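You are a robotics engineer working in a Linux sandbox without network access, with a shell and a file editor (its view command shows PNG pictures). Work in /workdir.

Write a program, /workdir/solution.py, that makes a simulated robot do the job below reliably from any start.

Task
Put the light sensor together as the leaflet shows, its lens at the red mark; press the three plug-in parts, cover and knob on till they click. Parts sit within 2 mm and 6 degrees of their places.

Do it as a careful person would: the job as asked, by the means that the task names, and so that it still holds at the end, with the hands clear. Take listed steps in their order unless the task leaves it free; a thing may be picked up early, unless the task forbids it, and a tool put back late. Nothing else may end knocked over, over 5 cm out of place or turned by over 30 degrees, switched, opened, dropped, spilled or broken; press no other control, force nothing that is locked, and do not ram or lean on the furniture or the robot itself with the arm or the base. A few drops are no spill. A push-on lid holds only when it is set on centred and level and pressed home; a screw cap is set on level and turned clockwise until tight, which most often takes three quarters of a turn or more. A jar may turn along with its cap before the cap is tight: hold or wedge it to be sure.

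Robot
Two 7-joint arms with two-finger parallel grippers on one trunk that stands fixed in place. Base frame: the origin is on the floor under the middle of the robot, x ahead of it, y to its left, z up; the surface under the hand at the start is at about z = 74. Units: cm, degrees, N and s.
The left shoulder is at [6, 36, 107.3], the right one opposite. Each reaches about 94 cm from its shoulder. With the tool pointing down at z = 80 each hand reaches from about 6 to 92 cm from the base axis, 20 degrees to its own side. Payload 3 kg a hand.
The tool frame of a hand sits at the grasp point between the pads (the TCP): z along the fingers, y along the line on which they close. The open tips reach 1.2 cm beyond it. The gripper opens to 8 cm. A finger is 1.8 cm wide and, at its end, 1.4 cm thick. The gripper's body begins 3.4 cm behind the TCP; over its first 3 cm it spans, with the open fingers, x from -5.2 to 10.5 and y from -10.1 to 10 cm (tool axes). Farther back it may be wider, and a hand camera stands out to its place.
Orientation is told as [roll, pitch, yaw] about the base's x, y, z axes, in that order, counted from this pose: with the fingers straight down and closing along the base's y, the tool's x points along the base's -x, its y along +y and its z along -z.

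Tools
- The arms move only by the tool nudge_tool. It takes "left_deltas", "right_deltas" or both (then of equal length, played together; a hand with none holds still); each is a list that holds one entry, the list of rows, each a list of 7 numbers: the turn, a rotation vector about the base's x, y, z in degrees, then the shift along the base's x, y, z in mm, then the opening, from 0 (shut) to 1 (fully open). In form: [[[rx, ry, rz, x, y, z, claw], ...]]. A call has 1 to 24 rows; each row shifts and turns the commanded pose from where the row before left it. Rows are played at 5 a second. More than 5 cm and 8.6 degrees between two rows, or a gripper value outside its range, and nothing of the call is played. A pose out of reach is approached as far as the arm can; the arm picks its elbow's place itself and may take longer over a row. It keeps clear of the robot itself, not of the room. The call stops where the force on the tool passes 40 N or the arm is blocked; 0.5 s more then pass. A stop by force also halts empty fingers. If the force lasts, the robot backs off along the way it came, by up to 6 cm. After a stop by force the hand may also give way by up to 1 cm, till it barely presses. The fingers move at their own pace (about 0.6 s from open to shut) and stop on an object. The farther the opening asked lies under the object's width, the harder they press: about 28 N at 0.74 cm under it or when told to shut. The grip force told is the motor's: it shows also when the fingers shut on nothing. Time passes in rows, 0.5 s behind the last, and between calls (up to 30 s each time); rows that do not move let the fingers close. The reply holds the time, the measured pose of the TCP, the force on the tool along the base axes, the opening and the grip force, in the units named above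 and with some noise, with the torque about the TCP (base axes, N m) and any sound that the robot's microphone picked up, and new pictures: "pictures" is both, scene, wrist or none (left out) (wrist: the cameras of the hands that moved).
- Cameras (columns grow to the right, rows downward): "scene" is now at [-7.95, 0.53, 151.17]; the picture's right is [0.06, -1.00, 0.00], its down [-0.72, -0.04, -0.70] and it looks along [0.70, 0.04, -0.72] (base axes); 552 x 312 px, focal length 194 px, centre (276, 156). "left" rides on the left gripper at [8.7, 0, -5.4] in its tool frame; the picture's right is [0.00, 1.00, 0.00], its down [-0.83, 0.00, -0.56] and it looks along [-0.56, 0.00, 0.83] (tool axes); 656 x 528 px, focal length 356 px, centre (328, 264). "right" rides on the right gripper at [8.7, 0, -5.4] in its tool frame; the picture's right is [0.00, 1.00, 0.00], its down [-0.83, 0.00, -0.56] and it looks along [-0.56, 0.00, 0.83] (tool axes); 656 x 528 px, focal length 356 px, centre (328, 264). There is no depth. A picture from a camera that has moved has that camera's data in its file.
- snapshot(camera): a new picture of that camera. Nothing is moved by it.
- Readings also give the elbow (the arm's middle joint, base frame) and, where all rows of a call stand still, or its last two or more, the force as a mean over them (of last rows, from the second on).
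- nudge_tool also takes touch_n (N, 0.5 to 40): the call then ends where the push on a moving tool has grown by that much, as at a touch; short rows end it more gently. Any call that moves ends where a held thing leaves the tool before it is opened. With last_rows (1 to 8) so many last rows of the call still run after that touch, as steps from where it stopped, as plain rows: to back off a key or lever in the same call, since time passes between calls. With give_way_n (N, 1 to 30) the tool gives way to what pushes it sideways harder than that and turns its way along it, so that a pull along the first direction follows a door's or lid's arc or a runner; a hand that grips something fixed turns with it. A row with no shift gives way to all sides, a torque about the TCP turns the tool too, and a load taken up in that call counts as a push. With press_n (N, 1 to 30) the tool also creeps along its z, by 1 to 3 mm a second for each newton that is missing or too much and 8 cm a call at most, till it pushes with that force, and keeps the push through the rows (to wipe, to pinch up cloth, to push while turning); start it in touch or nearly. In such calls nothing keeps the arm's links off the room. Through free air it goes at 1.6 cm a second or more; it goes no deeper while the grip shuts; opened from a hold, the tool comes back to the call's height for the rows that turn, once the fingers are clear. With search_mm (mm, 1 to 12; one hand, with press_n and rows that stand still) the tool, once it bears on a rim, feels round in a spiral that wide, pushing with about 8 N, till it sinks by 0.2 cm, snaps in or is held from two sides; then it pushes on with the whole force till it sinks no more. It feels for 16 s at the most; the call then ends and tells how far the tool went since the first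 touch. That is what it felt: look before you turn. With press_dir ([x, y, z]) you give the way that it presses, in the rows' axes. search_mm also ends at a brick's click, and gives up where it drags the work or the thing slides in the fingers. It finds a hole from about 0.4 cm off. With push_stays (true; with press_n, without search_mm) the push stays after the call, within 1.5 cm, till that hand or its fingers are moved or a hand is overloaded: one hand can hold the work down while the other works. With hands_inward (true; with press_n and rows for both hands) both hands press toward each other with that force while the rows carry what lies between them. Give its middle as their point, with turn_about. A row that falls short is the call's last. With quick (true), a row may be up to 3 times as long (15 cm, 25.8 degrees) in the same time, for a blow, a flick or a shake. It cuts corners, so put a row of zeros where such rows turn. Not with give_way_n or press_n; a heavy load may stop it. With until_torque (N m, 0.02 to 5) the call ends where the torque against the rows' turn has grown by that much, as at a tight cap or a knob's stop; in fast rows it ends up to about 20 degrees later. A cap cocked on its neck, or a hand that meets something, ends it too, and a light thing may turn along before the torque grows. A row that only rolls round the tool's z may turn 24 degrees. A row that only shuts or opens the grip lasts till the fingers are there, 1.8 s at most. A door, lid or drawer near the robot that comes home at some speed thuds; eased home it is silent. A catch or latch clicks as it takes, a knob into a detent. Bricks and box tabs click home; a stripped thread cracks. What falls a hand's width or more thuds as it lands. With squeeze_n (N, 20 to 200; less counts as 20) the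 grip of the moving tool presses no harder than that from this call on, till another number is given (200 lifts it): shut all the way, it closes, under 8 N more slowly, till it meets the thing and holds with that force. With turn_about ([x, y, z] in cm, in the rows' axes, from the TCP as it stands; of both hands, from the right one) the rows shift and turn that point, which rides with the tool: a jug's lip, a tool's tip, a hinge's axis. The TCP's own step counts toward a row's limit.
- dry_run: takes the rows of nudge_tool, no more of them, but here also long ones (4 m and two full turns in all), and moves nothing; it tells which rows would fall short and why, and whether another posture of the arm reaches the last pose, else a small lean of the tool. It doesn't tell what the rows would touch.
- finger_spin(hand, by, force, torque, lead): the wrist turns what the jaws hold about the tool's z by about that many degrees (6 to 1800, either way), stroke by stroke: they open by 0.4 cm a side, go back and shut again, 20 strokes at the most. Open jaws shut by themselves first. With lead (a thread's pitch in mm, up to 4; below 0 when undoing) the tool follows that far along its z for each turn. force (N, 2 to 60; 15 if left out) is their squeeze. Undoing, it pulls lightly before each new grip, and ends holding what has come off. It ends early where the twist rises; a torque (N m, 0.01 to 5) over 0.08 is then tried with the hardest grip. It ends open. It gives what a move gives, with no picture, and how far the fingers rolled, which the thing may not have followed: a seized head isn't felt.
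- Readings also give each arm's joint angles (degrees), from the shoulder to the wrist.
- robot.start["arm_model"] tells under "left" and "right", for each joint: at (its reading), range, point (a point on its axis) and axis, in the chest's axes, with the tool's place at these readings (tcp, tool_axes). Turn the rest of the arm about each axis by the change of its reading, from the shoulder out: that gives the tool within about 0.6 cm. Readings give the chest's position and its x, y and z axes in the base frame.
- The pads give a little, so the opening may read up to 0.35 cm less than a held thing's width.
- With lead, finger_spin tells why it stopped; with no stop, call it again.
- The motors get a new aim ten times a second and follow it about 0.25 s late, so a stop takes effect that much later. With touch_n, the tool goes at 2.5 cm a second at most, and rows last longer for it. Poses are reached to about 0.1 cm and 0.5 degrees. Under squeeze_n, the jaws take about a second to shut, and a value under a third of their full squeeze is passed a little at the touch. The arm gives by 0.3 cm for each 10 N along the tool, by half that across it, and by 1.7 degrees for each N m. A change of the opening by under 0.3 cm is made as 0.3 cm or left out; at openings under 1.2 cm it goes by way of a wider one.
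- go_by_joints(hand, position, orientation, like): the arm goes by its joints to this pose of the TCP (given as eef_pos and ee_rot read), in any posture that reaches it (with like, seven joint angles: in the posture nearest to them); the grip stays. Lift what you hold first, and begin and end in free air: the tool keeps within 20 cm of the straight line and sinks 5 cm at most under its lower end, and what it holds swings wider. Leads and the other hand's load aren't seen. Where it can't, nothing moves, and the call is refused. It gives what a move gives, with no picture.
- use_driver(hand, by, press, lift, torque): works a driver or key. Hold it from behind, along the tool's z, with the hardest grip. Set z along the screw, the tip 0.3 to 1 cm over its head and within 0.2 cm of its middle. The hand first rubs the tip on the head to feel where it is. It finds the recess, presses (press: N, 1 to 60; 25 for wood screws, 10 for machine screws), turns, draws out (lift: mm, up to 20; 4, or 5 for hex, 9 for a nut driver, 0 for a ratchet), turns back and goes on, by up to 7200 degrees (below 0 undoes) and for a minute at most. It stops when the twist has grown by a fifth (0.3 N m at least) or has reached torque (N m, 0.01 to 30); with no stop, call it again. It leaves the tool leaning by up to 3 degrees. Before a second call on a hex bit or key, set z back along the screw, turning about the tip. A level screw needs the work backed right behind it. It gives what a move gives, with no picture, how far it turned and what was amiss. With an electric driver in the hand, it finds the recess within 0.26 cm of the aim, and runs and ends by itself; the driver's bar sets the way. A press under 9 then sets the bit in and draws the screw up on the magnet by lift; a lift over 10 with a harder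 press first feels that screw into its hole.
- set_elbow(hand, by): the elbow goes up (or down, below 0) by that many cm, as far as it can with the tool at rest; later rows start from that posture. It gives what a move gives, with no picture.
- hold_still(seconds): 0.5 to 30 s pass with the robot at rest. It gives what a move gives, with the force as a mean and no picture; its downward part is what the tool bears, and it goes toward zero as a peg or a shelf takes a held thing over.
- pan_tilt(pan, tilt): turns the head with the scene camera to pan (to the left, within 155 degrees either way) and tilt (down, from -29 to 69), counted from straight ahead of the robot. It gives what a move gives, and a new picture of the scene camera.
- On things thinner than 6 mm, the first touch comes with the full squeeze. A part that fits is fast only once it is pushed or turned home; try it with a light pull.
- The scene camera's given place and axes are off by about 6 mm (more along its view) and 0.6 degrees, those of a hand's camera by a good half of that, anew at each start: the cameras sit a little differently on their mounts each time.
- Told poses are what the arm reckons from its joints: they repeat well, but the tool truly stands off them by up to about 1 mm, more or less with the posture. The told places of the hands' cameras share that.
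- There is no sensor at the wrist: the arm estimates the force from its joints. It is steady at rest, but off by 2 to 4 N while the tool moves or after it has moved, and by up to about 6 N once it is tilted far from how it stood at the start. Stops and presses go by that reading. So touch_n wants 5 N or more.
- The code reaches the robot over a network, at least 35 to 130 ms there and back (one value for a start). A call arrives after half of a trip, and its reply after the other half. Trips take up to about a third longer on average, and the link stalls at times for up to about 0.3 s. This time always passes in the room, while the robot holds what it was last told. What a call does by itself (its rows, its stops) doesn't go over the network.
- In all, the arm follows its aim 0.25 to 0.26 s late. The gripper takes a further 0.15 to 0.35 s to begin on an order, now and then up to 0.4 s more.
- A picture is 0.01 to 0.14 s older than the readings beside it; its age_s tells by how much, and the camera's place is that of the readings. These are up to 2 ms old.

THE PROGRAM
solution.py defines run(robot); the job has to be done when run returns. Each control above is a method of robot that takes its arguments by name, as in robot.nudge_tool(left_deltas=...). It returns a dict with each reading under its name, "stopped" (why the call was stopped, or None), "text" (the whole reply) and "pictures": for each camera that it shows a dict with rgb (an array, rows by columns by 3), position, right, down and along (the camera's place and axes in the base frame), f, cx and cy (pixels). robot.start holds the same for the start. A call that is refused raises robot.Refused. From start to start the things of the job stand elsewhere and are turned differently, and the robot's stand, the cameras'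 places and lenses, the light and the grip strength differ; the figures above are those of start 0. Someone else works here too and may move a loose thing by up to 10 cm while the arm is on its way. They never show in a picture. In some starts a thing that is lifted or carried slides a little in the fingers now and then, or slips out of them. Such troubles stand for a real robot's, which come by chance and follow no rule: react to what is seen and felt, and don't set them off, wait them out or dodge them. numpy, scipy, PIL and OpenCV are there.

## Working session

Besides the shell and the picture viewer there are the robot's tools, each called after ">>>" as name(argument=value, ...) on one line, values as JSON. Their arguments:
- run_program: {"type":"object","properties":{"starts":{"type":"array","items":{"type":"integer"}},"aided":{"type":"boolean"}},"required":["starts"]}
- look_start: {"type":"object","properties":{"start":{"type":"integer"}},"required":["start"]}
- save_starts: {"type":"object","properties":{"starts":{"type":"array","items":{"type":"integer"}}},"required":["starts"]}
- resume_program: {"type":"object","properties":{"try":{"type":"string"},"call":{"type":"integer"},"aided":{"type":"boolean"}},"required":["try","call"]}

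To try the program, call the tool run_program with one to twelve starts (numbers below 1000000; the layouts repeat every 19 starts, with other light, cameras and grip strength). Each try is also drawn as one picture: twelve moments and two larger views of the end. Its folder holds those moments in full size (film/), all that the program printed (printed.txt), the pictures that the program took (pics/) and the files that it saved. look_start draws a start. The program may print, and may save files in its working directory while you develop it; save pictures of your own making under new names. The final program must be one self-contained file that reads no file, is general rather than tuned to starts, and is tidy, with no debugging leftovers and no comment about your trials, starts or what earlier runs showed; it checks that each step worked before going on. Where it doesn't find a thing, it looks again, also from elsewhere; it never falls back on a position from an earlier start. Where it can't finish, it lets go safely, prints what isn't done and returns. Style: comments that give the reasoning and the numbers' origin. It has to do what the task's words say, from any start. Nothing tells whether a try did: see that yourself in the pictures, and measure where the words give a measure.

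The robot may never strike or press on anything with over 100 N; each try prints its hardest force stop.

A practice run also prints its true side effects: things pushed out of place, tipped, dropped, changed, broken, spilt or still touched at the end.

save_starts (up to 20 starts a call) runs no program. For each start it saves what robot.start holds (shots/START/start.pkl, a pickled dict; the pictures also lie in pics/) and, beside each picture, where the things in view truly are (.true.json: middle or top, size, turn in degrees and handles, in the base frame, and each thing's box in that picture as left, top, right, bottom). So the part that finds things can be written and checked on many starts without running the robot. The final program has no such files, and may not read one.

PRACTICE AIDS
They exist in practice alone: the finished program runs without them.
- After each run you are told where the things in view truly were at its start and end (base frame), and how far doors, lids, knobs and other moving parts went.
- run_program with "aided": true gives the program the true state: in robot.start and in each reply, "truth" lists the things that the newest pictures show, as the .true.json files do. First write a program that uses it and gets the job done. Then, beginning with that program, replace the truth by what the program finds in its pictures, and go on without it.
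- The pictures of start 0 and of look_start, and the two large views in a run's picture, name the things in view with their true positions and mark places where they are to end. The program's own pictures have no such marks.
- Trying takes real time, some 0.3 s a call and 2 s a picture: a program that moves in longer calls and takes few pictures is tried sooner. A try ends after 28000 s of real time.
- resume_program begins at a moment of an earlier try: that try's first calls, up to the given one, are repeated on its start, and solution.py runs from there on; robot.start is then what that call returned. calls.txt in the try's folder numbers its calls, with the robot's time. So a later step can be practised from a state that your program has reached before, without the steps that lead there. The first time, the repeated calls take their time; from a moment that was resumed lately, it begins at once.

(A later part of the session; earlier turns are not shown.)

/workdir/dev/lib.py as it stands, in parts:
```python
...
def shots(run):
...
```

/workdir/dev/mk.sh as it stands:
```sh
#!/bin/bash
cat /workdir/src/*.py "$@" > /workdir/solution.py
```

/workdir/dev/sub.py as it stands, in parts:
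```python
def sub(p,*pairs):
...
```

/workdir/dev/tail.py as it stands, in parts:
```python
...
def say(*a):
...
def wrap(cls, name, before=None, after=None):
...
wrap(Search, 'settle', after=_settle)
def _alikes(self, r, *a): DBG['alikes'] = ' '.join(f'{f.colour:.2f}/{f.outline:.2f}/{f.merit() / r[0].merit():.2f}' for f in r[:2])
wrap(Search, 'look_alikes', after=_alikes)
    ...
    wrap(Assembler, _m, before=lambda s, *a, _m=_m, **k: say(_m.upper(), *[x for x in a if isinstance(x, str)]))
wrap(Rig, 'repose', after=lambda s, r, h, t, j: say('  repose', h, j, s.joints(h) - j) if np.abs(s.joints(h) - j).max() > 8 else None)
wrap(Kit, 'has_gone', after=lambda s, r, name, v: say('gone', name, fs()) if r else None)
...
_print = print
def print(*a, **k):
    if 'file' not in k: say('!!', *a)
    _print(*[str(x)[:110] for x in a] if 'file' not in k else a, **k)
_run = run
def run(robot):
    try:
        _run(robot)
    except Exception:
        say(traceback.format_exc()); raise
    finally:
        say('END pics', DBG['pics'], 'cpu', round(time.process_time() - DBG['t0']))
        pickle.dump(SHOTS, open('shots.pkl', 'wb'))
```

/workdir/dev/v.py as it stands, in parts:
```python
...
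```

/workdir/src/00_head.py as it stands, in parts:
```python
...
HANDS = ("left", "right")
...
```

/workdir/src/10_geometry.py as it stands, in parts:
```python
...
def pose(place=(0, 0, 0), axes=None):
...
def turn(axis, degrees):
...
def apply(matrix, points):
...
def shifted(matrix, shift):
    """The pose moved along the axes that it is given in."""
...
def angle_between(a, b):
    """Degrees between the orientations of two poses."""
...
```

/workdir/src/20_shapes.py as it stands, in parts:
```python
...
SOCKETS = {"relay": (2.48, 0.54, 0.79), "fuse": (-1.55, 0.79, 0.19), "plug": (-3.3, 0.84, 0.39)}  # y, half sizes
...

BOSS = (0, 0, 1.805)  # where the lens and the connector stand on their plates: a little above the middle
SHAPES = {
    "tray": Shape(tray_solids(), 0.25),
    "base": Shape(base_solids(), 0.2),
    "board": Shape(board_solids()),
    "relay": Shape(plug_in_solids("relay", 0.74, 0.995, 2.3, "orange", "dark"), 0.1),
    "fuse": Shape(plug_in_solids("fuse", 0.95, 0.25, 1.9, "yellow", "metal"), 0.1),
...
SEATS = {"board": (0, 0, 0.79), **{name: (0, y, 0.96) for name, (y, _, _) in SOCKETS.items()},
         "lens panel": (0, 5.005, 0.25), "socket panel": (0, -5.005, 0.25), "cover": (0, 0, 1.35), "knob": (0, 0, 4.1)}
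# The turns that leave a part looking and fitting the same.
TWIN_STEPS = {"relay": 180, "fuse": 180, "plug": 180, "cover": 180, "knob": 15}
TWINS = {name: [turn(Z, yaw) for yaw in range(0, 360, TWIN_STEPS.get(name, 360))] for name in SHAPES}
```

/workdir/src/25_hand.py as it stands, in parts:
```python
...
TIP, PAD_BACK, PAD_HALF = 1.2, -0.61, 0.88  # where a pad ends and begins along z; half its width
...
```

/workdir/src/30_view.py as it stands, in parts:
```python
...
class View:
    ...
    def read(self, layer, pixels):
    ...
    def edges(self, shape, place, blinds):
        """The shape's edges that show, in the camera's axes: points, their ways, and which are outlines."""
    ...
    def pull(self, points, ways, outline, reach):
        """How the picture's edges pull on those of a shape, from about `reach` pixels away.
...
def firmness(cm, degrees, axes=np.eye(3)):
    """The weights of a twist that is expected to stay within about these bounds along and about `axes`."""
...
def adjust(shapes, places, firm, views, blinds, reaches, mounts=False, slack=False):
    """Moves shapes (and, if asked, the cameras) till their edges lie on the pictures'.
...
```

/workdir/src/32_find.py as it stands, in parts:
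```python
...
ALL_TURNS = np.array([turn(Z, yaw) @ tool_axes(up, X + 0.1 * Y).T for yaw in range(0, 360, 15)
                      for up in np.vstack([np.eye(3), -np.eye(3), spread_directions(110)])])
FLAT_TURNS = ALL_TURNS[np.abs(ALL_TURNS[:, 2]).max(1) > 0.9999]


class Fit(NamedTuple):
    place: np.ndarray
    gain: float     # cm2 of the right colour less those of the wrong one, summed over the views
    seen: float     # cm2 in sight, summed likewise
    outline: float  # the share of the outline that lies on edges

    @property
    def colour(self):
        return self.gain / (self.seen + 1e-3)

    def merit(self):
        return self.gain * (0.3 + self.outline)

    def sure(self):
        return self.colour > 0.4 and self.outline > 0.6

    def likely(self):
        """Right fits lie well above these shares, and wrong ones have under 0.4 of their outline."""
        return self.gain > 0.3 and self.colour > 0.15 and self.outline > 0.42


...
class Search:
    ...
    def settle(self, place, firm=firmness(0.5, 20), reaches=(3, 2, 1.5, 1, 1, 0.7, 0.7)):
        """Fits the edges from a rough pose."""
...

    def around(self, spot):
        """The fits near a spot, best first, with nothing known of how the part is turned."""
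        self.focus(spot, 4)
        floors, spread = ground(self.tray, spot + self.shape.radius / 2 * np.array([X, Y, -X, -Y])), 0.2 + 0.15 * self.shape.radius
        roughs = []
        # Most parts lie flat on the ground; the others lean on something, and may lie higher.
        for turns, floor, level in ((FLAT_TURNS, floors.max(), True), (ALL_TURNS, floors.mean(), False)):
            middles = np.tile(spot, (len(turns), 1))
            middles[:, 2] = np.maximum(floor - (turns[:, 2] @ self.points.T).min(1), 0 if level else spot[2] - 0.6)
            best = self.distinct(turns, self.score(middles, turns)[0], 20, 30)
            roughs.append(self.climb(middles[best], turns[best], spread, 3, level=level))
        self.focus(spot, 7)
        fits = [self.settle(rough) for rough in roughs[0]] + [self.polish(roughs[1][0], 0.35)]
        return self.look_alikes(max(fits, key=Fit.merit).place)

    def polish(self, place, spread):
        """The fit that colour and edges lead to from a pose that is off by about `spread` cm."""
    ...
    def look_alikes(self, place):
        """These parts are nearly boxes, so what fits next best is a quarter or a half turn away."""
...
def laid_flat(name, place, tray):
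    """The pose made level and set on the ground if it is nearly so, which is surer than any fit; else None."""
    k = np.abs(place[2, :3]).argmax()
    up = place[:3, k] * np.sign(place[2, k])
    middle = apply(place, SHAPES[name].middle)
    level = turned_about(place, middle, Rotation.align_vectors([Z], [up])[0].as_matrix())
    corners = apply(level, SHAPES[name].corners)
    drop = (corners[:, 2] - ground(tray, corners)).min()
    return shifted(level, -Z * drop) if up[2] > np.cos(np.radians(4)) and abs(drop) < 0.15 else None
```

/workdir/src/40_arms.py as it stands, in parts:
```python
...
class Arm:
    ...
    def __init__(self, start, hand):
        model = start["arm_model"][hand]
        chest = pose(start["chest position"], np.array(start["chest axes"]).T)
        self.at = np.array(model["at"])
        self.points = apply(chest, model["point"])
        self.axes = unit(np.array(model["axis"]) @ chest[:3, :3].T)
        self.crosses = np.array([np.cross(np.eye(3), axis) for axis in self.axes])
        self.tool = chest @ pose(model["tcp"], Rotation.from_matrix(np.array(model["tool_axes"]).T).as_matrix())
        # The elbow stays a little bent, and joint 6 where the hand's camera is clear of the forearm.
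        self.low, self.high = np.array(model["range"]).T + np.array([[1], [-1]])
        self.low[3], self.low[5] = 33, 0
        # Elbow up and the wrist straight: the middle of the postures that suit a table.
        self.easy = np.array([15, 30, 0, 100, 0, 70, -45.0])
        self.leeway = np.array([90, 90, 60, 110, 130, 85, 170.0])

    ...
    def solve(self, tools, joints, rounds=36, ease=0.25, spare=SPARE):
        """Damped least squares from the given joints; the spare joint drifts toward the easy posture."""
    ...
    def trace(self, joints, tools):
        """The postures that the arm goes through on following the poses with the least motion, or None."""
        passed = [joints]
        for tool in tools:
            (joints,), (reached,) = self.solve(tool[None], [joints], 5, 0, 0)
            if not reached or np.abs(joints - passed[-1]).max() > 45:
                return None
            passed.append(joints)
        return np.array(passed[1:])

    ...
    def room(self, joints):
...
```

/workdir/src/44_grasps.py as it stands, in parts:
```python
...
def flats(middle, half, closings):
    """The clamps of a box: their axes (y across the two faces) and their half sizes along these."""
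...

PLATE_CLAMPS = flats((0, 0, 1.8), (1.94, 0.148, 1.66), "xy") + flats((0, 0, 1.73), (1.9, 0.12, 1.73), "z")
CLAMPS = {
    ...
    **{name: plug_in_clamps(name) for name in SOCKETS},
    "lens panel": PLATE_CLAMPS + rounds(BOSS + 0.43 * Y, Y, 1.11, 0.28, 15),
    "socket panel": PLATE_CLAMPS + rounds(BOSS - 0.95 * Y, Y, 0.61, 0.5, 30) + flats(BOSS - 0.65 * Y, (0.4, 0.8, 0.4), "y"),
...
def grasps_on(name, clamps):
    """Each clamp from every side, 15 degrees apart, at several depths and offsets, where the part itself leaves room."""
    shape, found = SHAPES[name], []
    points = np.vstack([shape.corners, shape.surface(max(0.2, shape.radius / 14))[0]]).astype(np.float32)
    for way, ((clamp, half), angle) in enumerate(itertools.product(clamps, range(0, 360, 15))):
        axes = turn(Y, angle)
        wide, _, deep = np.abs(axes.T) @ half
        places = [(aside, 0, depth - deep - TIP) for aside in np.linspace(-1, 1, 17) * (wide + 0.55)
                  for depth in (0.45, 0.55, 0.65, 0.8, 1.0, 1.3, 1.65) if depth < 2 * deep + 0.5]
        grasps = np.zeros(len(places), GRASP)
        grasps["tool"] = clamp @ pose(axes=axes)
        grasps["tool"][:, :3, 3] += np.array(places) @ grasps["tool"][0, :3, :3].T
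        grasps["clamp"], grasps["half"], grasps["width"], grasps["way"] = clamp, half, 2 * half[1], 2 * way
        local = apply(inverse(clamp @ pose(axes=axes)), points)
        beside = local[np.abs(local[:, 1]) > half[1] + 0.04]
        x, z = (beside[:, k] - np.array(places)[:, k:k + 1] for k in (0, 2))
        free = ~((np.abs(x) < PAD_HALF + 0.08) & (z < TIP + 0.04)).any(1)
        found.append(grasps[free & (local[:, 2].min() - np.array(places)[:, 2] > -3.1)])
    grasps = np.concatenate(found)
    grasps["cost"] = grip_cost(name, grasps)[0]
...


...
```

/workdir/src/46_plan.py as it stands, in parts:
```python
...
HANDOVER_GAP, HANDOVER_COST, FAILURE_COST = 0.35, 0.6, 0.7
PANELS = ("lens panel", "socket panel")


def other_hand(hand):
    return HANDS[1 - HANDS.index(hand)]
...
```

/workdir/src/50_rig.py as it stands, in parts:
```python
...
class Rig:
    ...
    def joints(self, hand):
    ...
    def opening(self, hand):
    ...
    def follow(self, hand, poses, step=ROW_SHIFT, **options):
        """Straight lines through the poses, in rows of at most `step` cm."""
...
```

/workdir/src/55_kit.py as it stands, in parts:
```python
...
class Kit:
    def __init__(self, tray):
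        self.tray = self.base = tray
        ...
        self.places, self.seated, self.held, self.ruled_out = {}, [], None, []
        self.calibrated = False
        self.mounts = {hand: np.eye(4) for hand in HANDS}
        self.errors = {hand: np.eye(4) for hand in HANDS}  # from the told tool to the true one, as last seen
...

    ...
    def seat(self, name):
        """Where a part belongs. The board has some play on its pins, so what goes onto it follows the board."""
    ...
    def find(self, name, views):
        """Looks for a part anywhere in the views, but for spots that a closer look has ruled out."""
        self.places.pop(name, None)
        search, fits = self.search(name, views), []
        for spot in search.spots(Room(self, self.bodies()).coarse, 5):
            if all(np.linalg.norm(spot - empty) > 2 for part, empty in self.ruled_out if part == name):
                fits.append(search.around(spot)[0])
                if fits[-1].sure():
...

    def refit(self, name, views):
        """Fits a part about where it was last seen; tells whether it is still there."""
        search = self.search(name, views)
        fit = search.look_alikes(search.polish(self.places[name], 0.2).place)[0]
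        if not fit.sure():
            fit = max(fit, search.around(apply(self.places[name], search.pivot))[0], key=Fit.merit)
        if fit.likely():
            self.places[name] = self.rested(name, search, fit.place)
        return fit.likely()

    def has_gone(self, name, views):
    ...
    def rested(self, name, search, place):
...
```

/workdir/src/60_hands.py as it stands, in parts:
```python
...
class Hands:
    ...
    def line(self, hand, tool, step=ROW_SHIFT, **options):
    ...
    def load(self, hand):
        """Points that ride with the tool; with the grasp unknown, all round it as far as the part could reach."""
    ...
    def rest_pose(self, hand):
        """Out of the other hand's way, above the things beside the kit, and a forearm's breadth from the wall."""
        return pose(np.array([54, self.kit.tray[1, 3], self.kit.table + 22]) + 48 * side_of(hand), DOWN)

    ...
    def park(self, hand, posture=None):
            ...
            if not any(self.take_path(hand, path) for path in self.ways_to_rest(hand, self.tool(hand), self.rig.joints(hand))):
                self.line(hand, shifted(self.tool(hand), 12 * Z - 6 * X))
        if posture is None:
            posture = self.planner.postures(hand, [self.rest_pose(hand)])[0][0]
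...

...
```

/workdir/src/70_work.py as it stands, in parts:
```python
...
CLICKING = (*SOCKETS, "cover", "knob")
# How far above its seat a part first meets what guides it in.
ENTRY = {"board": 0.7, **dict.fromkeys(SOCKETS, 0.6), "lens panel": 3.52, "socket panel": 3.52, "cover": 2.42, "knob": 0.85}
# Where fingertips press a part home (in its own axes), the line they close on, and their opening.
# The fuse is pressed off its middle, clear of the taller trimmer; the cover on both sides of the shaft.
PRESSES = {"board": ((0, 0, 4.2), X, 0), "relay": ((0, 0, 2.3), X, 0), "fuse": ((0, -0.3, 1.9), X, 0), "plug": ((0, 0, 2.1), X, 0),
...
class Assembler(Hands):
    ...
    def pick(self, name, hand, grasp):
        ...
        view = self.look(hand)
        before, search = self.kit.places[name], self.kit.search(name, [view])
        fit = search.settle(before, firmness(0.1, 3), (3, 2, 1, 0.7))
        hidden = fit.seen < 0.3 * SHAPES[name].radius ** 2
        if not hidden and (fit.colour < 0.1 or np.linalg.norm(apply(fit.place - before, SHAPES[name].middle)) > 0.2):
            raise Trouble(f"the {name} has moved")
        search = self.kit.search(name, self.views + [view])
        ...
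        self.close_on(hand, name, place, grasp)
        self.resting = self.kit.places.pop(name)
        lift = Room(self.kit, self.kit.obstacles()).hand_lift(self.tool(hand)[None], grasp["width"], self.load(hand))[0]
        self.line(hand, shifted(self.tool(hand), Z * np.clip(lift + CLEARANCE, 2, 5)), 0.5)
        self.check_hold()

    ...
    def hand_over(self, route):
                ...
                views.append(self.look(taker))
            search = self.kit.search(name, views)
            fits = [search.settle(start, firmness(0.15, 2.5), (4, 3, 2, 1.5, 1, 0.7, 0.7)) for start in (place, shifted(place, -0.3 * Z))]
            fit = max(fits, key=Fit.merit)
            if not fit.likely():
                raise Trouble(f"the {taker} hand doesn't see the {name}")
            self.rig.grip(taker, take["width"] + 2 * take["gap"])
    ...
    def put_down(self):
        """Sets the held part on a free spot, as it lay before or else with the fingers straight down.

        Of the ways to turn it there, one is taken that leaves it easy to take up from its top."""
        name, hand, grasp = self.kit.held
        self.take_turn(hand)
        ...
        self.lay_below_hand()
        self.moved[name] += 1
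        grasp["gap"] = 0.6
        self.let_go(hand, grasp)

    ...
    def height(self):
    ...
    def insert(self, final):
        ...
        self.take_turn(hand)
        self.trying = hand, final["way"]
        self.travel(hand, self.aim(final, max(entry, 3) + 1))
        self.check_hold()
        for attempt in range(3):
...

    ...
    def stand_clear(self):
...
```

```bash
cd /workdir; awk '$1>=654 && $1<=730' runs/013_start19/log.txt | grep -v "repose" | cut -c1-220 | head -40; sed -n 1,200p dev/ks.py | cut -c1-220
```

```text
654 refit lens panel True [79.03 -3.17 75.27] t90 (err [0.03 0.03 0.07] t90) 0.78/0.68/1.00 0.73/0.58/0.82 
654 route lens panel 3.26 right x2.2 c1.00 g0.50 s0.00 > x3.9 c0.59 g0.35 s1.40 t15 H
654 PICK lens panel right
663   onto right lens panel fit 41.8/0.77/0.66 x2.2 c1.00 g0.50 s0.00 
671   probe right 0.89 F6 left 0.06 drift [0.04 0.   0.01]  [1.3, 0.6, 0.8]
672   grip right 0.00 -> 2.12 29.3N
674   hold lens panel [ 0.   -0.01  0.01 -0.1   0.1  -0.01] c1.19 2.12 err [0.   0.04 0.01]
674 route lens panel 3.32 right x2.2 c1.19 g0.50 s0.00 > x3.9 c0.59 g0.35 s1.40 t15 H
674 HAND_OVER
678   hold lens panel [ 0.02 -0.   -0.01 -0.03 -0.01  0.02] c1.23 2.12 err [ 0.02 -0.06  0.01]
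690 !! lens panel: the left hand doesn't see the lens panel
691   hold lens panel [ 0.01 -0.   -0.01 -0.07  0.06  0.08] c1.27 2.14 err [-0.   -0.04 -0.1 ]
691 route lens panel 3.62 right x2.2 c1.27 g0.35 s0.00 > x3.9 c0.57 g0.35 s1.36 t0 H
691 HAND_OVER
694   hold lens panel [ 0.   -0.   -0.   -0.07 -0.02  0.08] c1.29 2.14 err [ 0.01 -0.05 -0.1 ]
703   onto left lens panel fit 4.5/0.15/0.78 x3.9 c0.57 g0.35 s1.36 
706   probe left 1.62 F6 left -0.08 drift [-0.03  0.02 -0.02]  [-3.2, 0.2, 2.8]
707   grip left 0.00 -> 3.82 29.1N
715   hold lens panel [ 0.    0.   -0.02  0.14  0.21 -0.1 ] c0.54 3.82 err [-0.   -0.08 -0.03]
715 route lens panel 1.05 left x3.9 c0.54 g0.35 s1.36 > x3.9 c0.54 g0.35 s1.43 t0
715 INSERT
719   CALL nudge_tool  ['left hand out of reach, approached as far as the arm can: row 2 (row 2: joint 5, 6 at its end (1 is at the shoulder); short by 0.5 cm and 5.0 degrees)']
719 !! lens panel: the left hand fell short of its aim
720   hold lens panel [ 0.01 -0.   -0.    0.07 -0.13 -0.14] c0.54 3.82 err [-0.01  0.05 -0.02]
720 route lens panel 1.75 left x3.9 c0.54 g0.35 s1.36 > x3.9 c0.54 g0.35 s1.43 t0
720 INSERT
722   CALL nudge_tool  ['left hand out of reach, approached as far as the arm can: row 4 (row 4: joint 5, 6 at its end (1 is at the shoulder); short by 2.7 cm and 1.0 degrees)']
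722 !! lens panel: the left hand fell short of its aim
723   hold lens panel [-0.01 -0.01  0.   -0.01  0.16 -0.15] c0.54 3.82 err [-0.01  0.1  -0.07]
723 PUT_DOWN
725   CALL nudge_tool  ['left hand out of reach, approached as far as the arm can: row 2 (row 2: joint 5, 6 at its end (1 is at the shoulder); short by 1.9 cm and 1.0 degrees)']
725 !! lens panel: the left hand fell short of its aim
726   hold lens panel [-0.    0.    0.    0.13  0.01  0.03] c0.54 3.82 err [ 0.06  0.09 -0.06]
726 PUT_DOWN
728   CALL nudge_tool  ['left hand out of reach, approached as far as the arm can: row 2 (row 2: joint 5, 6 at its end (1 is at the shoulder); short by 2.8 cm and 1.0 degrees)']
728 !! lens panel: the left hand fell short of its aim
729   hold lens panel [ 0.    0.   -0.    0.1   0.   -0.12] c0.54 3.82 err [ 0.05  0.05 -0.05]
729 PUT_DOWN
# kinematic stand-in for the robot: tests planning and paths with perfect sight
exec(open('/workdir/dev/lib.py').read())
import copy
verbose='v' in sys.argv
class Robot:
    class Refused(Exception): pass
    def __init__(s,st):
        s.start=st; s.arms={h:Arm(st,h) for h in HANDS}; s.q={h:np.array(st[h+'_joint angles']) for h in HANDS}; s.n=Counter()
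        for a in s.arms.values(): a.low-=1; a.high+=1; a.low[3]=28; a.low[5]=-10
        s.open=dict.fromkeys(HANDS,8.); s.width=dict.fromkeys(HANDS,0); s.worst=9
    def tool(s,h): return s.arms[h].forward(s.q[h])[0][0]
    def reading(s,**k):
        r=dict(stopped=None,text='',**k)
        for h in HANDS:
            T=s.tool(h); r.update({h+'_eef_pos':T[:3,3],h+'_ee_rot':Rotation.from_matrix(T[:3,:3]@DOWN).as_euler('xyz',degrees=True),h+'_joint angles':s.q[h],h+'_grip_width':s.open[h],h+'_force':[0,0,0]})
        return r
    def rows(s,k):
        h=[h for h in HANDS if h+'_deltas' in k][0]; T=s.tool(h); q=s.q[h]; ok=True
        for r in k[h+'_deltas'][0]:
            T=pose(T[:3,3]+np.array(r[3:6])/10,turn(r[:3],1)@T[:3,:3])
            if np.abs(r[:6]).max()>0: (q,),(o,)=s.arms[h].solve(T[None],[q],6 if np.abs(r[:6]).max()<31 else 14,0,0); ok&=o
        return h,q,ok,r[6]*8
    def nudge_tool(s,**k):
        h,s.q[h],ok,o=s.rows(k); s.open[h]=max(o,s.width[h]-.1) if o==0 else o; s.n['nudge']+=1; s.n['rows']+=len(k[h+'_deltas'][0]); s.n['pics']+='pictures' in k
        if not ok: s.n['SHORT']+=1
        (a,ra),(b,rb)=[s.arms[h].balls(s.q[h]) for h in HANDS]; s.worst=min(s.worst,(np.linalg.norm(a[0][:,None]-b[0],axis=-1)-ra-ra[:,None]).min())
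        return s.reading()
    def dry_run(s,**k): return dict(text='' if s.rows(k)[2] else 'fall short')
    def go_by_joints(s,hand,position,orientation,like):
        if np.linalg.norm(s.tool(hand)[:3,3]-position)>4: s.n['FARJOINT']+=1
        s.q[hand]=np.array(like); s.n['joints']+=1; return s.reading()
class FS:
    sights=[]
    def settle(s,place,*a,**k): return Fit(TRUE.get(s.n,place) if False else s.place(place),50,50,1)
def search(s,name,views):
    f=FS(); f.n=name; f.place=lambda p:(s.places[name] if name in s.places else W.tool(s.held.hand)@inverse(s.held.grasp['tool'])); return f
TRUE={}
Kit.see=lambda s,r,h:None; Kit.search=search; Kit.has_gone=lambda *a:False; Kit.has_shifted=lambda *a:False; Kit.refit=lambda *a:True
Kit.measure_hold=lambda s,n,g,v:g.copy(); Kit.calibrate=lambda s,v:setattr(s,'calibrated',True); View=lambda *a:None
Rig.push=lambda s,h,w:True
def wrap(cls,name,before=None,after=None):
    f=getattr(cls,name)
    def g(self,*a,**k):
        if before: before(self,*a,**k)
        r=f(self,*a,**k)
        if after: after(self,r,*a,**k)
        return r
    setattr(cls,name,g)
wrap(Assembler,'close_on',before=lambda s,h,n,p,g:s.rig.robot.width.update({h:g['width']}))
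def fall(s,r):
    n=s.last; P=s.kit.places[n]; k=np.abs(P[2,:3]).argmax()
    if n in PANELS or n=='fuse': k=1
    up=P[:3,k]*np.sign(P[2,k]+1e-9)
    if not (n=='socket panel' and P[2,1]>0):
        P=turned_about(P,s.kit.middle(n),Rotation.align_vectors([Z],[up])[0].as_matrix())
    c=apply(P,SHAPES[n].corners); s.kit.places[n]=shifted(P,-Z*(c[:,2]-ground(s.kit.tray,c)).min())
wrap(Assembler,'put_down',before=lambda s:(setattr(s,'last',s.kit.held.name),OUT.append('down')),after=fall)
def gd(name,g): return f"{'xyz'[np.abs(g['clamp'][:3,1]).argmax()]}{g['width']:.1f}c{grip_cost(name,np.array([g]))[0][0]:.2f}g{g['gap']:.2f}"
wrap(Planner,'route',after=lambda s,r,name,holds,b:len(holds)==2 and OUT.append('--' if r is None else f"{r.cost:.1f}{'' if r.meeting is None else 'H'}"+(f"({r.hand[0]} {gd(name,r.grasp)}>{gd(name,r.final)} s{r.final['sh
wrap(Assembler,'pick',before=lambda s,n,h,g:OUT.append(('pinch ' if g['vague'] else '')+n[:3]) if g['vague'] or n!=s.cur else None)
wrap(Assembler,'install',before=lambda s,n:(setattr(s,'cur',n),OUT.append('|'+n[:2].upper())))
_p=print
def print(*a,**k): OUT.append('['+a[0].split(': ')[-1][:40]+']')
for s in [int(a) for a in sys.argv[1:] if a!='v'] or STARTS:
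    t0=time.time(); st,T,B,L,pl=pickle.load(open('/workdir/dev/worlds.pkl','rb'))[s]; OUT=[]; R=Robot(st); k=Kit(T); k.base,k.leaflet,k.places=B,L,pl
    rig=Rig(R); rig.now=R.reading(); W=Assembler(rig,k); done=list(itertools.takewhile(W.install,SEATS)); W.stand_clear()
    _p(s,'OK' if len(done)==8 else 'FAIL',' '.join(OUT)[:900],dict(R.n),f'{R.worst:.0f} {time.time()-t0:.0f}s',flush=True)
```

```bash
cd /workdir; cat > /tmp/ed.py <<'E'
exec(open('/workdir/dev/sub.py').read())
sub('20_shapes.py',
('''# The turns that leave a part looking and fitting the same.
''','''# How far above its seat a part first meets what guides it in.
ENTRY = {"board": 0.7, **dict.fromkeys(SOCKETS, 0.6), **dict.fromkeys(PANELS, 3.52), "cover": 2.42, "knob": 0.85}
# The turns that leave a part looking and fitting the same.
'''),
('''BOSS = (0, 0, 1.805)  # where the lens and the connector stand on their plates: a little above the middle
''','''PANELS = ("lens panel", "socket panel")
BOSS = (0, 0, 1.805)  # where the lens and the connector stand on their plates: a little above the middle
UPSIDE_DOWN = pose(3.458 * Z, turn(Y, 180))  # a panel turned over within its own outline
'''))
sub('46_plan.py',('PANELS = ("lens panel", "socket panel")\n',''))
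sub('70_work.py',('''# How far above its seat a part first meets what guides it in.
ENTRY = {"board": 0.7, **dict.fromkeys(SOCKETS, 0.6), "lens panel": 3.52, "socket panel": 3.52, "cover": 2.42, "knob": 0.85}
''',''),
('''        before, search = self.kit.places[name], self.kit.search(name, [view])
''','''        before, search = self.kit.places[name], self.kit.search(name, [view], expected=True)
'''),
('''        if not hidden and (fit.colour < 0.1 or np.linalg.norm(apply(fit.place - before, SHAPES[name].middle)) > 0.2):
''','''        if not hidden and ((fit.colour < 0.1 and fit.outline < 0.6)
                           or np.linalg.norm(apply(fit.place - before, SHAPES[name].middle)) > 0.2):
'''),
('''        self.resting = self.kit.places.pop(name)
''','''        self.resting = self.kit.places.pop(name)
        self.kit.offered.discard(name)
'''),
('''            search = self.kit.search(name, views)
            fits = [search.settle(start, firmness(0.15, 2.5), (4, 3, 2, 1.5, 1, 0.7, 0.7)) for start in (place, shifted(place, -0.3 * Z))]
            fit = max(fits, key=Fit.merit)
            if not fit.likely():
''','''            search = self.kit.search(name, views, expected=True)
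            fit = search.by_edges([place, shifted(place, -0.3 * Z), search.polish(place, 0.3).place], 4)
            if fit.outline < CLEAR_OUTLINE:
'''),
('''        self.trying = hand, final["way"]
''','''        self.trying = hand, final["way"]
        self.kit.offered.add(name)
'''),
('''        """Sets the held part on a free spot, as it lay before or else with the fingers straight down.

        Of the ways to turn it there, one is taken that leaves it easy to take up from its top."""
''','''        """Sets the held part on a free spot, as it lay before or else with the fingers straight down."""
'''),
('''        self.moved[name] += 1
''','''        self.moved[name] += 1
        self.kit.offered.discard(name)
'''))
sub('32_find.py',
('''class Fit(NamedTuple):''','''CLEAR_OUTLINE = 0.47  # in close views a right fit has over half its outline on edges, one 0.4 cm off under 0.44


class Fit(NamedTuple):'''),
('''[np.abs(ALL_TURNS[:, 2]).max(1) > 0.9999]


CLEAR''','''[np.abs(ALL_TURNS[:, 2]).max(1) > 0.9999]
CLEAR'''),
('''    def around(self, spot):''','''    def by_edges(self, starts, reach):
        """Of the fits from poses that are off by up to `reach` pixels, the one with the clearest outline.

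        For a part among grey walls or between fingers, where little of its colour shows."""
        fits = [self.settle(start, firmness(0.15, 2.5), (*range(reach, 1, -1), 1.5, 1, 0.7, 0.7)) for start in starts]
        return max(fits, key=lambda fit: fit.outline)

    def right_way_up(self, panel):
        """A panel's pose or its upside-down one. They differ by a 0.08 cm bevel and by 0.15 cm at the boss,
        so each view is fitted by itself: then only the shape counts, not the camera's place."""
        def borne_out(place):
            share = np.zeros(2)
            for view, blinds, _ in self.sights:
                (own,), _ = adjust([self.shape], [place], [firmness(0.03, 0.5)], [view], [blinds], (1, 0.7, 0.7))
                points, ways, outline = view.edges(self.shape, own, blinds)
                share += sum(view.pull(points, ways, counted, 0.6)[2] for counted in (outline, np.ones_like(outline)))
            return share[0] / (share[1] + 1)
        return max((self.settle(start, firmness(0.2, 5), (2, 1.5, 1, 1, 0.7, 0.7)).place
                    for start in (panel, panel @ UPSIDE_DOWN)), key=borne_out)

    def around(self, spot):'''),
('''    k = np.abs(place[2, :3]).argmax()
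''','''    k = np.abs(place[2, :3]).argmax()
    if name in PANELS and k != 1:  # on its edge it leans in its holder
        return None
'''))
sub('55_kit.py',
('''        self.calibrated = False
''','''        self.offered = set()  # the parts that were last brought to their seats, in or not
        self.calibrated = False
'''),
('''        self.places.pop(name, None)
        search, fits = self.search(name, views), []
''','''        self.places.pop(name, None)
        if self.in_seat(name, views):
            return True
        search, fits = self.search(name, views), []
'''),
('''        search = self.search(name, views)
        fit = search.look_alikes(search.polish(self.places[name], 0.2).place)[0]
        if not fit.sure():
            fit = max(fit, search.around(apply(self.places[name], search.pivot))[0], key=Fit.merit)
        if fit.likely():
            self.places[name] = self.rested(name, search, fit.place)
        return fit.likely()
''','''        if self.in_seat(name, views):
            return True
        search, place = self.search(name, views), self.places[name]
        fit = max(search.settle(place), search.look_alikes(search.polish(place, 0.2).place)[0], key=Fit.merit)
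        if not fit.sure():
            fit = max(fit, search.around(apply(place, search.pivot))[0], key=Fit.merit)
        there = fit.likely() or (fit.colour > 0.5 and fit.outline > 0.33)  # in dim light a rim may vanish in shade
        if there:
            self.places[name] = self.rested(name, search, search.right_way_up(fit.place) if name in PANELS else fit.place)
        return there

    def in_seat(self, name, views):
        """Whether a part that was brought to its seat shows in it, at whatever height."""
        if name not in self.offered:
            return False
        search = self.search(name, views, expected=True)
        fit = search.by_edges([self.seat(name) @ pose(high * Z) @ way for high in np.arange(0, ENTRY[name], 0.3)
                               for way in [np.eye(4)] + [UPSIDE_DOWN] * (name in PANELS)], 2)
        there = fit.outline > CLEAR_OUTLINE and fit.colour > 0.08
        if there:
            self.places[name] = search.right_way_up(fit.place) if name in PANELS else fit.place
        return there
'''))
sub('44_grasps.py',('(z < TIP + 0.04)','(z < TIP + 0.1)'),
('flats((0, 0, 1.8), (1.94, 0.148, 1.66), "xy")','flats((0, 0, 1.77), (1.94, 0.15, 1.69), "xy")'),
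('Y, 1.11, 0.28, 15)','Y, 1.12, 0.28, 15)'))
sub('40_arms.py',
('''        # The elbow stays a little bent, and joint 6 where the hand's camera is clear of the forearm.
''','''        # The elbow stays a little bent. So does joint 6: where it is straight, joint 5 whirls round.
'''),('self.low[3], self.low[5] = 33, 0','self.low[3], self.low[5] = 33, 5'),
('''        """The postures that the arm goes through on following the poses with the least motion, or None."""
        passed = [joints]
        for tool in tools:
            (joints,), (reached,) = self.solve(tool[None], [joints], 5, 0, 0)
            if not reached or np.abs(joints - passed[-1]).max() > 45:
''','''        """The postures that the arm goes through on following the poses with the least motion; None if a joint runs out."""
        passed, least = [joints], self.room(joints).clip(max=0)
        for tool in tools:
            (joints,), (reached,) = self.solve(tool[None], [joints], 5, 0, -90)
            if not reached or (self.room(joints) < least).any() or np.abs(joints - passed[-1]).max() > 45:
'''))
sub('60_hands.py',
('np.array([54, self.kit.tray[1, 3], self.kit.table + 22])','np.array([62, self.kit.tray[1, 3], self.kit.table + 22])'),
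('''                self.line(hand, shifted(self.tool(hand), 12 * Z - 6 * X))
''','''                # Going by the joints, the tool may sink 5 cm and swing its palm, 10 cm each way.
                self.rig.follow(hand, [shifted(self.rig.tool(hand), 17 * Z - 6 * X)])
'''))
sub('/workdir/dev/ks.py',("a.low[5]=-10","a.low[5]=-33"),("def search(s,name,views):","def search(s,name,views,expected=False):"),
("class FS:\n","class FS:\n    def polish(s,p,*a): return s.settle(p)\n    def by_edges(s,p,*a): return s.settle(p[0])\n"))
sub('/workdir/dev/tail.py',
("f.merit() / r[0].merit()","f.merit() / (abs(r[0].merit()) + 1e-6)"),
("wrap(Rig, 'repose', after=lambda s, r, h, t, j: say('  repose', h, j, s.joints(h) - j) if np.abs(s.joints(h) - j).max() > 8 else None)",
 "wrap(Rig, 'repose', after=lambda s, r, h, t, j: say('  repose', h, j, s.joints(h) - j) if np.abs(s.joints(h) - j).max() > 25 else None)\n"
 "wrap(Search, 'by_edges', after=lambda s, r, *a: DBG.update(fit=r, alikes=f'edges {r.colour:.2f}/{r.outline:.2f}'))\n"
 "wrap(Search, 'right_way_up', after=lambda s, r, p: DBG.update(alikes=DBG.get('alikes', '') + ' FLIP' * int(angle_between(r, p) > 90)))"),
('''    if 'file' not in k: say('!!', *a)
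    _print(*[str(x)[:110] for x in a] if 'file' not in k else a, **k)
''','''    if 'file' in k: return _print(*a, **k)
    say('!!', *a); DBG['troubles'] = DBG.get('troubles', 0) + 1
    if 'Not done' in a[0]: _print(*a)
    if DBG['troubles'] > CUT or DBG['n'] > 2000: raise KeyboardInterrupt
CUT = 16
'''),
('''        _run(robot)
    except Exception:''','''        globals().get('_resume', _run)(robot)
    except KeyboardInterrupt:
        _print('CUT OFF')
    except Exception:'''),
("        say('END pics'","        _print(DBG['n'], 'calls', DBG.get('troubles', 0), 'troubles', DBG['kit'] and len(DBG['kit'].seated), 'seated')\n        say('END pics'"))
E
python /tmp/ed.py; cat > dev/res.py <<'E'
# res.py RUN N PART : a tail for resuming at call N with what was known then; PART is the part in work (let go in its seat)
from lib import *
import base64
run,n,part=sys.argv[1],int(sys.argv[2]),sys.argv[3]; S=shots(run); keys=sorted(S); s=S[[k for k in keys if k>n][0]]
st=pickle.load(open(f'/workdir/shots/{run.split("start")[1]}/start.pkl','rb'))
state=dict(start={k:st[k] for k in ('arm_model','chest position','chest axes')},mounts={S[k]['hand']:S[k]['mount'] for k in keys if k<=n},whites={S[k]['hand']:S[k]['white'] for k in keys if k<=n},
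  **{k:s[k] for k in ('tray','base','leaflet','places','seated')})
open('/workdir/dev/tail2.py','w').write(f'''
import base64
def _resume(robot):
    s = pickle.loads(base64.b64decode({base64.b64encode(pickle.dumps(state))!r}))
    for k, v in s.pop('start').items(): robot.start.setdefault(k, v)
    kit = DBG['kit'] = Kit(s['tray']); kit.__dict__.update(s); kit.calibrated = True; kit.offered.add({part!r})
    rig = DBG['rig'] = Rig(robot); rig.asked = {{h: rig.opening(h) for h in HANDS}}; work = Assembler(rig, kit)
    list(itertools.takewhile(work.install, [n for n in SEATS if n not in kit.seated])); work.stand_clear()
''')
E
ls shots; sed -n '846,850p' runs/013_start31/calls.txt | cut -c1-200; cd dev; export OMP_NUM_THREADS=1; (timeout 500 python ks.py 19 22 > /tmp/a.txt 2>&1 & timeout 500 python ks.py 30 31 > /tmp/b.txt 2>&1; wait); cat /tmp/a.txt /tmp/b.txt | cut -c1-500
```

```text
0
1
10
11
12
13
14
15
16
17
18
2
3
4
5
6
7
8
9
846 1503.8 s nudge_tool
847 1505.4 s nudge_tool
848 1506.7 s go_by_joints
849 1507.1 s dry_run
850 1512.0 s nudge_tool
19 OK |BO 0.3 |RE 1.7H |FU -- down 4.3H |PL 2.3H |LE 2.9H |SO 1.8H |CO 0.3 |KN 0.6 {'nudge': 382, 'rows': 2846, 'pics': 122, 'joints': 7} 9 54s
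22 OK |BO 0.3 |RE 1.8H |FU soc down -- pinch fus down 4.3H |PL 2.5H |LE 2.7H |SO 2.0H |CO 0.3 |KN 0.5 {'nudge': 416, 'rows': 3217, 'pics': 131, 'joints': 13} 9 58s
30 OK |BO 0.3 |RE -- down 1.7H |FU 4.5H |PL 2.9H [the right arm can't reach there] 5.7H down 2.2H |LE 4.5H |SO 2.9H |CO 0.3 |KN 0.5 {'nudge': 419, 'rows': 3236, 'pics': 130, 'joints': 11} 9 54s
31 OK |BO 0.3 |RE 1.7H |FU -- down 4.2H |PL -- pinch plu down 2.1H |LE 2.6H |SO 0.5 |CO 0.3 |KN 0.6 {'nudge': 389, 'rows': 3087, 'pics': 122, 'joints': 13} 9 57s
```

>>> save_starts(starts=[31])

```text
shots/31: start.pkl, pics/000_scene.true.json, pics/000_right.true.json, pics/000_left.true.json
```

```bash
cd /workdir/dev; python res.py 013_start31 847 "socket panel" && ./mk.sh tail.py tail2.py && cd .. && python -c "import solution" && rm -f log.txt
```

```text
(no output)
```

>>> resume_program(try="013_start31", call=847, aided=true)

```text
start 31: the program ran to its end; ended at 1862 s after 222 calls; force stops 0; side effects: none; picture: runs/015_start31/film.png
truly, at the start (base frame, cm): lens panel middle [76.7, 10.0, 75.2], turned 60.0 degrees; socket panel middle [65.0, 23.8, 76.5], turned -90.0 degrees; circuit board middle [75.0, 18.4, 77.6], turned -144.0 degrees; relay middle [67.0, 13.7, 75.5], turned 3.0 degrees; blade fuse middle [75.5, -2.3, 75.1], turned 138.0 degrees; terminal plug middle [81.7, -4.2, 74.5], turned -30.0 degrees; sensor cover middle [64.8, -15.9, 76.1], turned -146.0 degrees; trimmer knob middle [71.8, -6.3, 75.4], turned 124.0 degrees; sensor base middle [69.0, 4.0, 76.7], turned -90.0 degrees; yellow cloth middle [61.6, -42.9, 75.7], its own corners [[71.7, -40.4, 74.8], [69.6, -48.4, 74.1], [56.4, -46.5, 74.1], [56.7, -32.9, 74.1]], 29% lying open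; sensor kit board middle [69.0, 4.0, 75.1], turned -90.0 degrees; grey t-shirt middle [65.7, 51.7, 78.4], its own corners (two of the hem, then the upper outer ends) [[66.5, 42.3, 74.4], [63.8, 52.8, 74.2], [78.6, 43.7, 75.2], [59.7, 44.8, 74.1]], the middle of its top edge [68.9, 62.8, 74.4], 12% lying open
truly, at the end (base frame, cm): lens panel middle [69.0, 9.4, 76.8], turned -90.0 degrees; socket panel middle [69.1, -1.6, 76.8], turned -90.0 degrees; circuit board middle [69.0, 4.0, 77.7], turned -90.0 degrees; relay middle [69.0, 6.5, 77.0], turned 90.0 degrees; blade fuse middle [69.0, 2.5, 76.8], turned -90.0 degrees; terminal plug middle [69.0, 0.7, 76.9], turned -90.0 degrees; sensor cover middle [69.1, 4.1, 77.6], turned -90.0 degrees; trimmer knob middle [69.0, 4.0, 79.7], turned -114.0 degrees; grey t-shirt middle [65.7, 51.7, 78.4], its own corners (two of the hem, then the upper outer ends) [[66.5, 42.3, 74.4], [63.8, 52.8, 74.2], [78.6, 43.7, 75.2], [59.7, 44.8, 74.1]], the middle of its top edge [68.9, 62.8, 74.4], 12% lying open; yellow cloth middle [61.6, -42.9, 75.7], its own corners [[71.7, -40.4, 74.8], [69.6, -48.4, 74.1], [56.4, -46.5, 74.1], [56.7, -32.9, 74.1]], 29% lying open; folded grey t-shirt middle [50.3, 78.1, 76.9], turned -89.0 degrees; folded grey t-shirt middle [50.9, 78.8, 75.0], turned -91.0 degrees
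222 calls 2 troubles 8 seated
```

```bash
cd /workdir; cut -c1-210 runs/015_start31/log.txt
```

```text
  0 INSTALL socket panel
 15 refit socket panel True [68.98 -1.61 76.76] t0 (err [-0.12  0.09 -0.04] t1) edges 0.09/0.69 [0.02 0.02 0.48]
 15 INSTALL cover
 25 refit cover True [ 64.79 -15.88  76.1 ] t0 (err [-0.01  0.02 -0.  ] t0) 0.77/0.77/1.00 0.68/0.38/0.54 
 25 route cover 0.25 right x5.2 c0.08 g0.50 s0.00 > x5.2 c0.08 g0.35 s0.00 t0
 25 PICK cover right
 29   onto right cover fit 177.2/0.80/0.75 x5.2 c0.08 g0.50 s0.00 
 37   probe right 1.93 F6 left 0.01 drift [-0.05  0.08 -0.  ]  [1.6, 0.7, 3.5]
 38   grip right 0.00 -> 5.17 29.0N
 40   hold cover [ 0.02  0.01  0.01  0.18  0.03 -0.27] c0.08 5.17 err [-0.04  0.01 -0.02]
 40 route cover 0.24 right x5.2 c0.08 g0.50 s0.00 > x5.2 c0.08 g0.35 s0.00 t0
 40 INSERT
 42   CALL nudge_tool stopped in row 7 (right hand): the held thing left the tool; the commanded pose is now the measured one []
 42 !! cover: stopped in row 7 (right hand): the held thing left the tool; the commanded pose is now the measured one
 52 refit cover True [65.4  -7.52 76.49] t9 (err [-0.1   0.08 -0.01] t9) 0.68/0.74/1.00 0.64/0.32/0.56 
 52 !! cover: the cover isn't where it was thought to be
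 61 refit cover True [65.39 -7.52 76.5 ] t9 (err [-0.11  0.08  0.  ] t9) 0.38/0.50/1.00 0.38/0.24/0.68 
 61 route cover 0.26 right x5.2 c0.08 g0.50 s0.00 > x5.2 c0.08 g0.35 s0.00 t0
 61 PICK cover right
 65   onto right cover fit 96.2/0.42/0.74 x5.2 c0.08 g0.50 s0.00 
 73   probe right 1.92 F6 left 0.03 drift [ 0.02 -0.01 -0.  ]  [1.4, -0.4, 1.6]
 74   grip right 0.00 -> 5.17 28.9N
 76   hold cover [ 0.05  0.   -0.    0.03  0.06  0.17] c0.09 5.17 err [-0.04  0.09 -0.  ]
 76 route cover 0.24 right x5.2 c0.09 g0.50 s0.00 > x5.2 c0.09 g0.35 s0.00 t0
 76 INSERT
 79   hold cover [-0.    0.   -0.   -0.14  0.05  0.15] c0.09 5.17 err [-0.07  0.12  0.  ]
 87   hold cover [-0.    0.   -0.   -0.03 -0.01  0.15] c0.09 5.17 err [-0.12  0.12  0.02]
 96   probe right 2.83 F8 left 0.33 drift [ 0.02  0.09 -0.  ] stop [1.9, -0.3, 2.6]
101   CALL nudge_tool  ['heard: snap']
102   push right way 0.18 True moved [-0.07  0.03 -0.15] maxF 16.9 [2.5, -0.7, 2.3]
113 refit cover True [68.93  4.08 77.52] t0 (err [-0.07 -0.02 -0.08] t0) edges 0.56/0.79 [0.04 0.05 0.02]
113 INSTALL knob
126 refit knob True [71.82 -6.25 75.42] t0 (err [0.02 0.05 0.02] t0) 0.60/0.73/1.00 -0.03/0.29/-0.02 
126 route knob 0.64 right y1.6 c0.46 g0.50 s0.00 > y1.6 c0.46 g0.35 s0.00 t0
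126 PICK knob right
131   onto right knob fit 6.8/0.61/0.71 y1.6 c0.46 g0.50 s0.00 
133   probe right 1.41 F6 left 0.03 drift [-0.05  0.05  0.  ]  [1.3, -1.4, 2.0]
134   grip right 0.00 -> 1.52 29.0N
136   hold knob [-0.    0.    0.01  0.1   0.92 -0.01] c0.46 1.52 err [-0.08 -0.03 -0.26]
136 route knob 0.62 right y1.6 c0.46 g0.50 s0.00 > y1.6 c0.46 g0.35 s0.00 t1
136 INSERT
139   hold knob [  0.21  -0.     0.24  -0.14 -20.41   0.02] c0.45 1.48 err [-0.07 -0.05 -0.16]
147   hold knob [ 0.   -0.01 -0.   -0.12  1.02  0.04] c0.46 1.48 err [-0.01 -0.01 -0.15]
155   probe right 1.30 F8 left 0.99 drift [-0.    0.07  0.  ] stop [2.9, 0.7, 2.4]
161   hold knob [ 0.   -0.01 -0.   -0.16  1.24  0.05] c0.47 1.48 err [-0.05  0.03 -0.21]
165   probe right 1.20 F8 left 0.98 drift [-0.01  0.03  0.  ] stop [1.2, -0.2, 2.2]
166   CALL nudge_tool stopped in row 2 (right hand): it sank and bears again, or is held from two sides; the commanded pose is now the measured one []
167   probe right 0.10 F6 left 0.10 drift [0.01 0.   0.  ]  [0.6, 1.8, 2.4]
178   push right way 0.37 False moved [ 0.03  0.01 -0.04] maxF 32.8 [1.6, 2.6, 3.9]
190 refit knob True [68.9   4.04 79.76] t0 (err [-0.1   0.04 -0.04] t0) edges 0.53/0.78 [0.1  0.23 0.25]
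190 PRESS_HOME knob
208   CALL nudge_tool  ['heard: snap']
209   push right way 0.73 True moved [-0.06  0.07 -0.57] maxF 19.4 [2.2, 1.0, 4.7]
219 refit knob True [68.92  4.06 79.64] t0 (err [-0.08  0.06 -0.06] t0) edges 0.52/0.80 [0.08 0.1  0.06]
222 END pics 38 cpu 37
```

View /workdir/runs/015_start31/film.png

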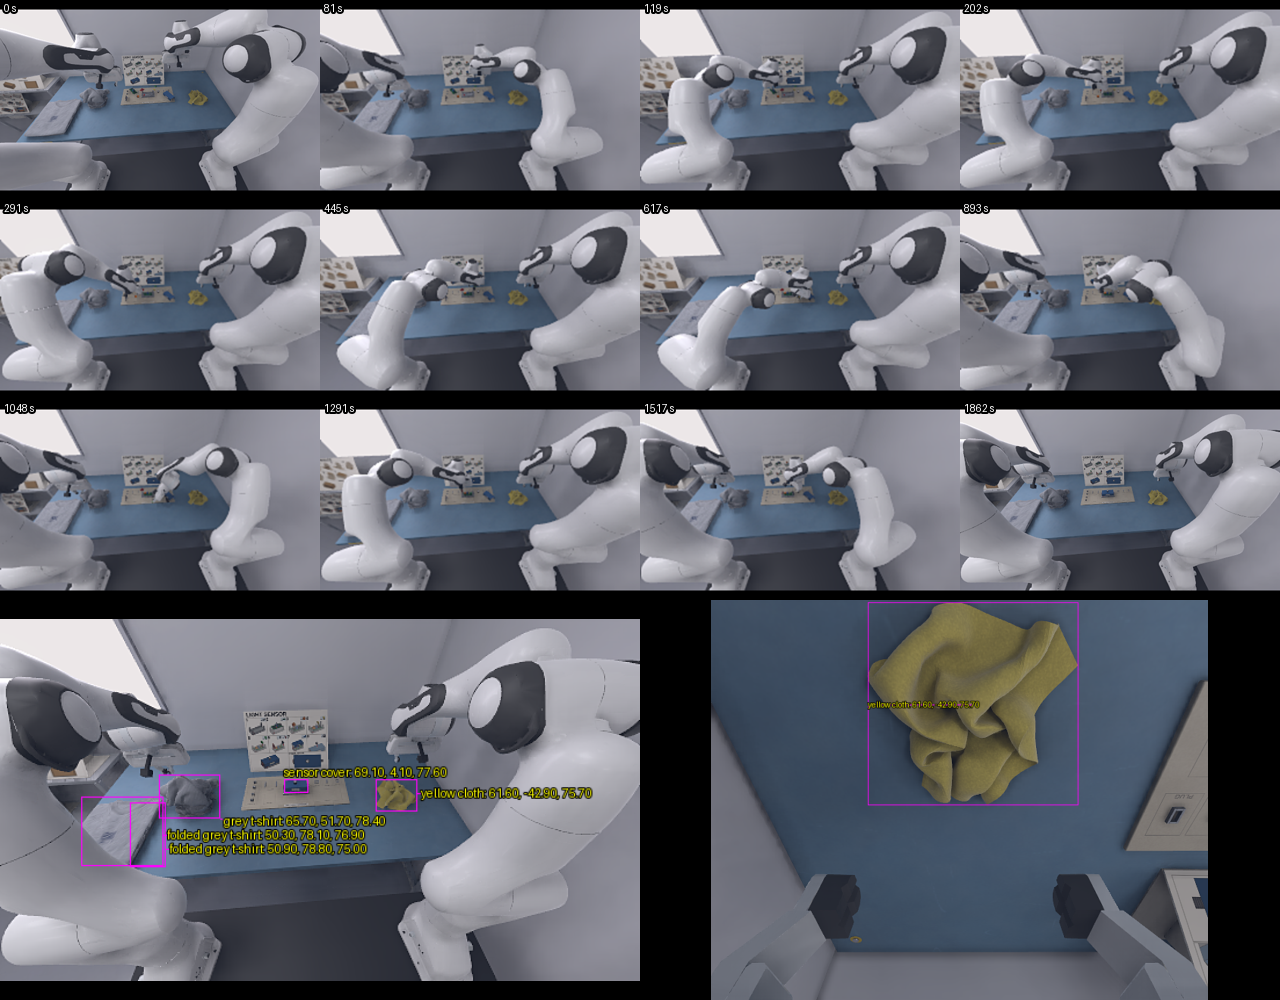

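```bash
cd /workdir/dev; python v.py 015_start31 z4 @knob 136 139 147 r 136 139 147
```

```text
(no output)
```

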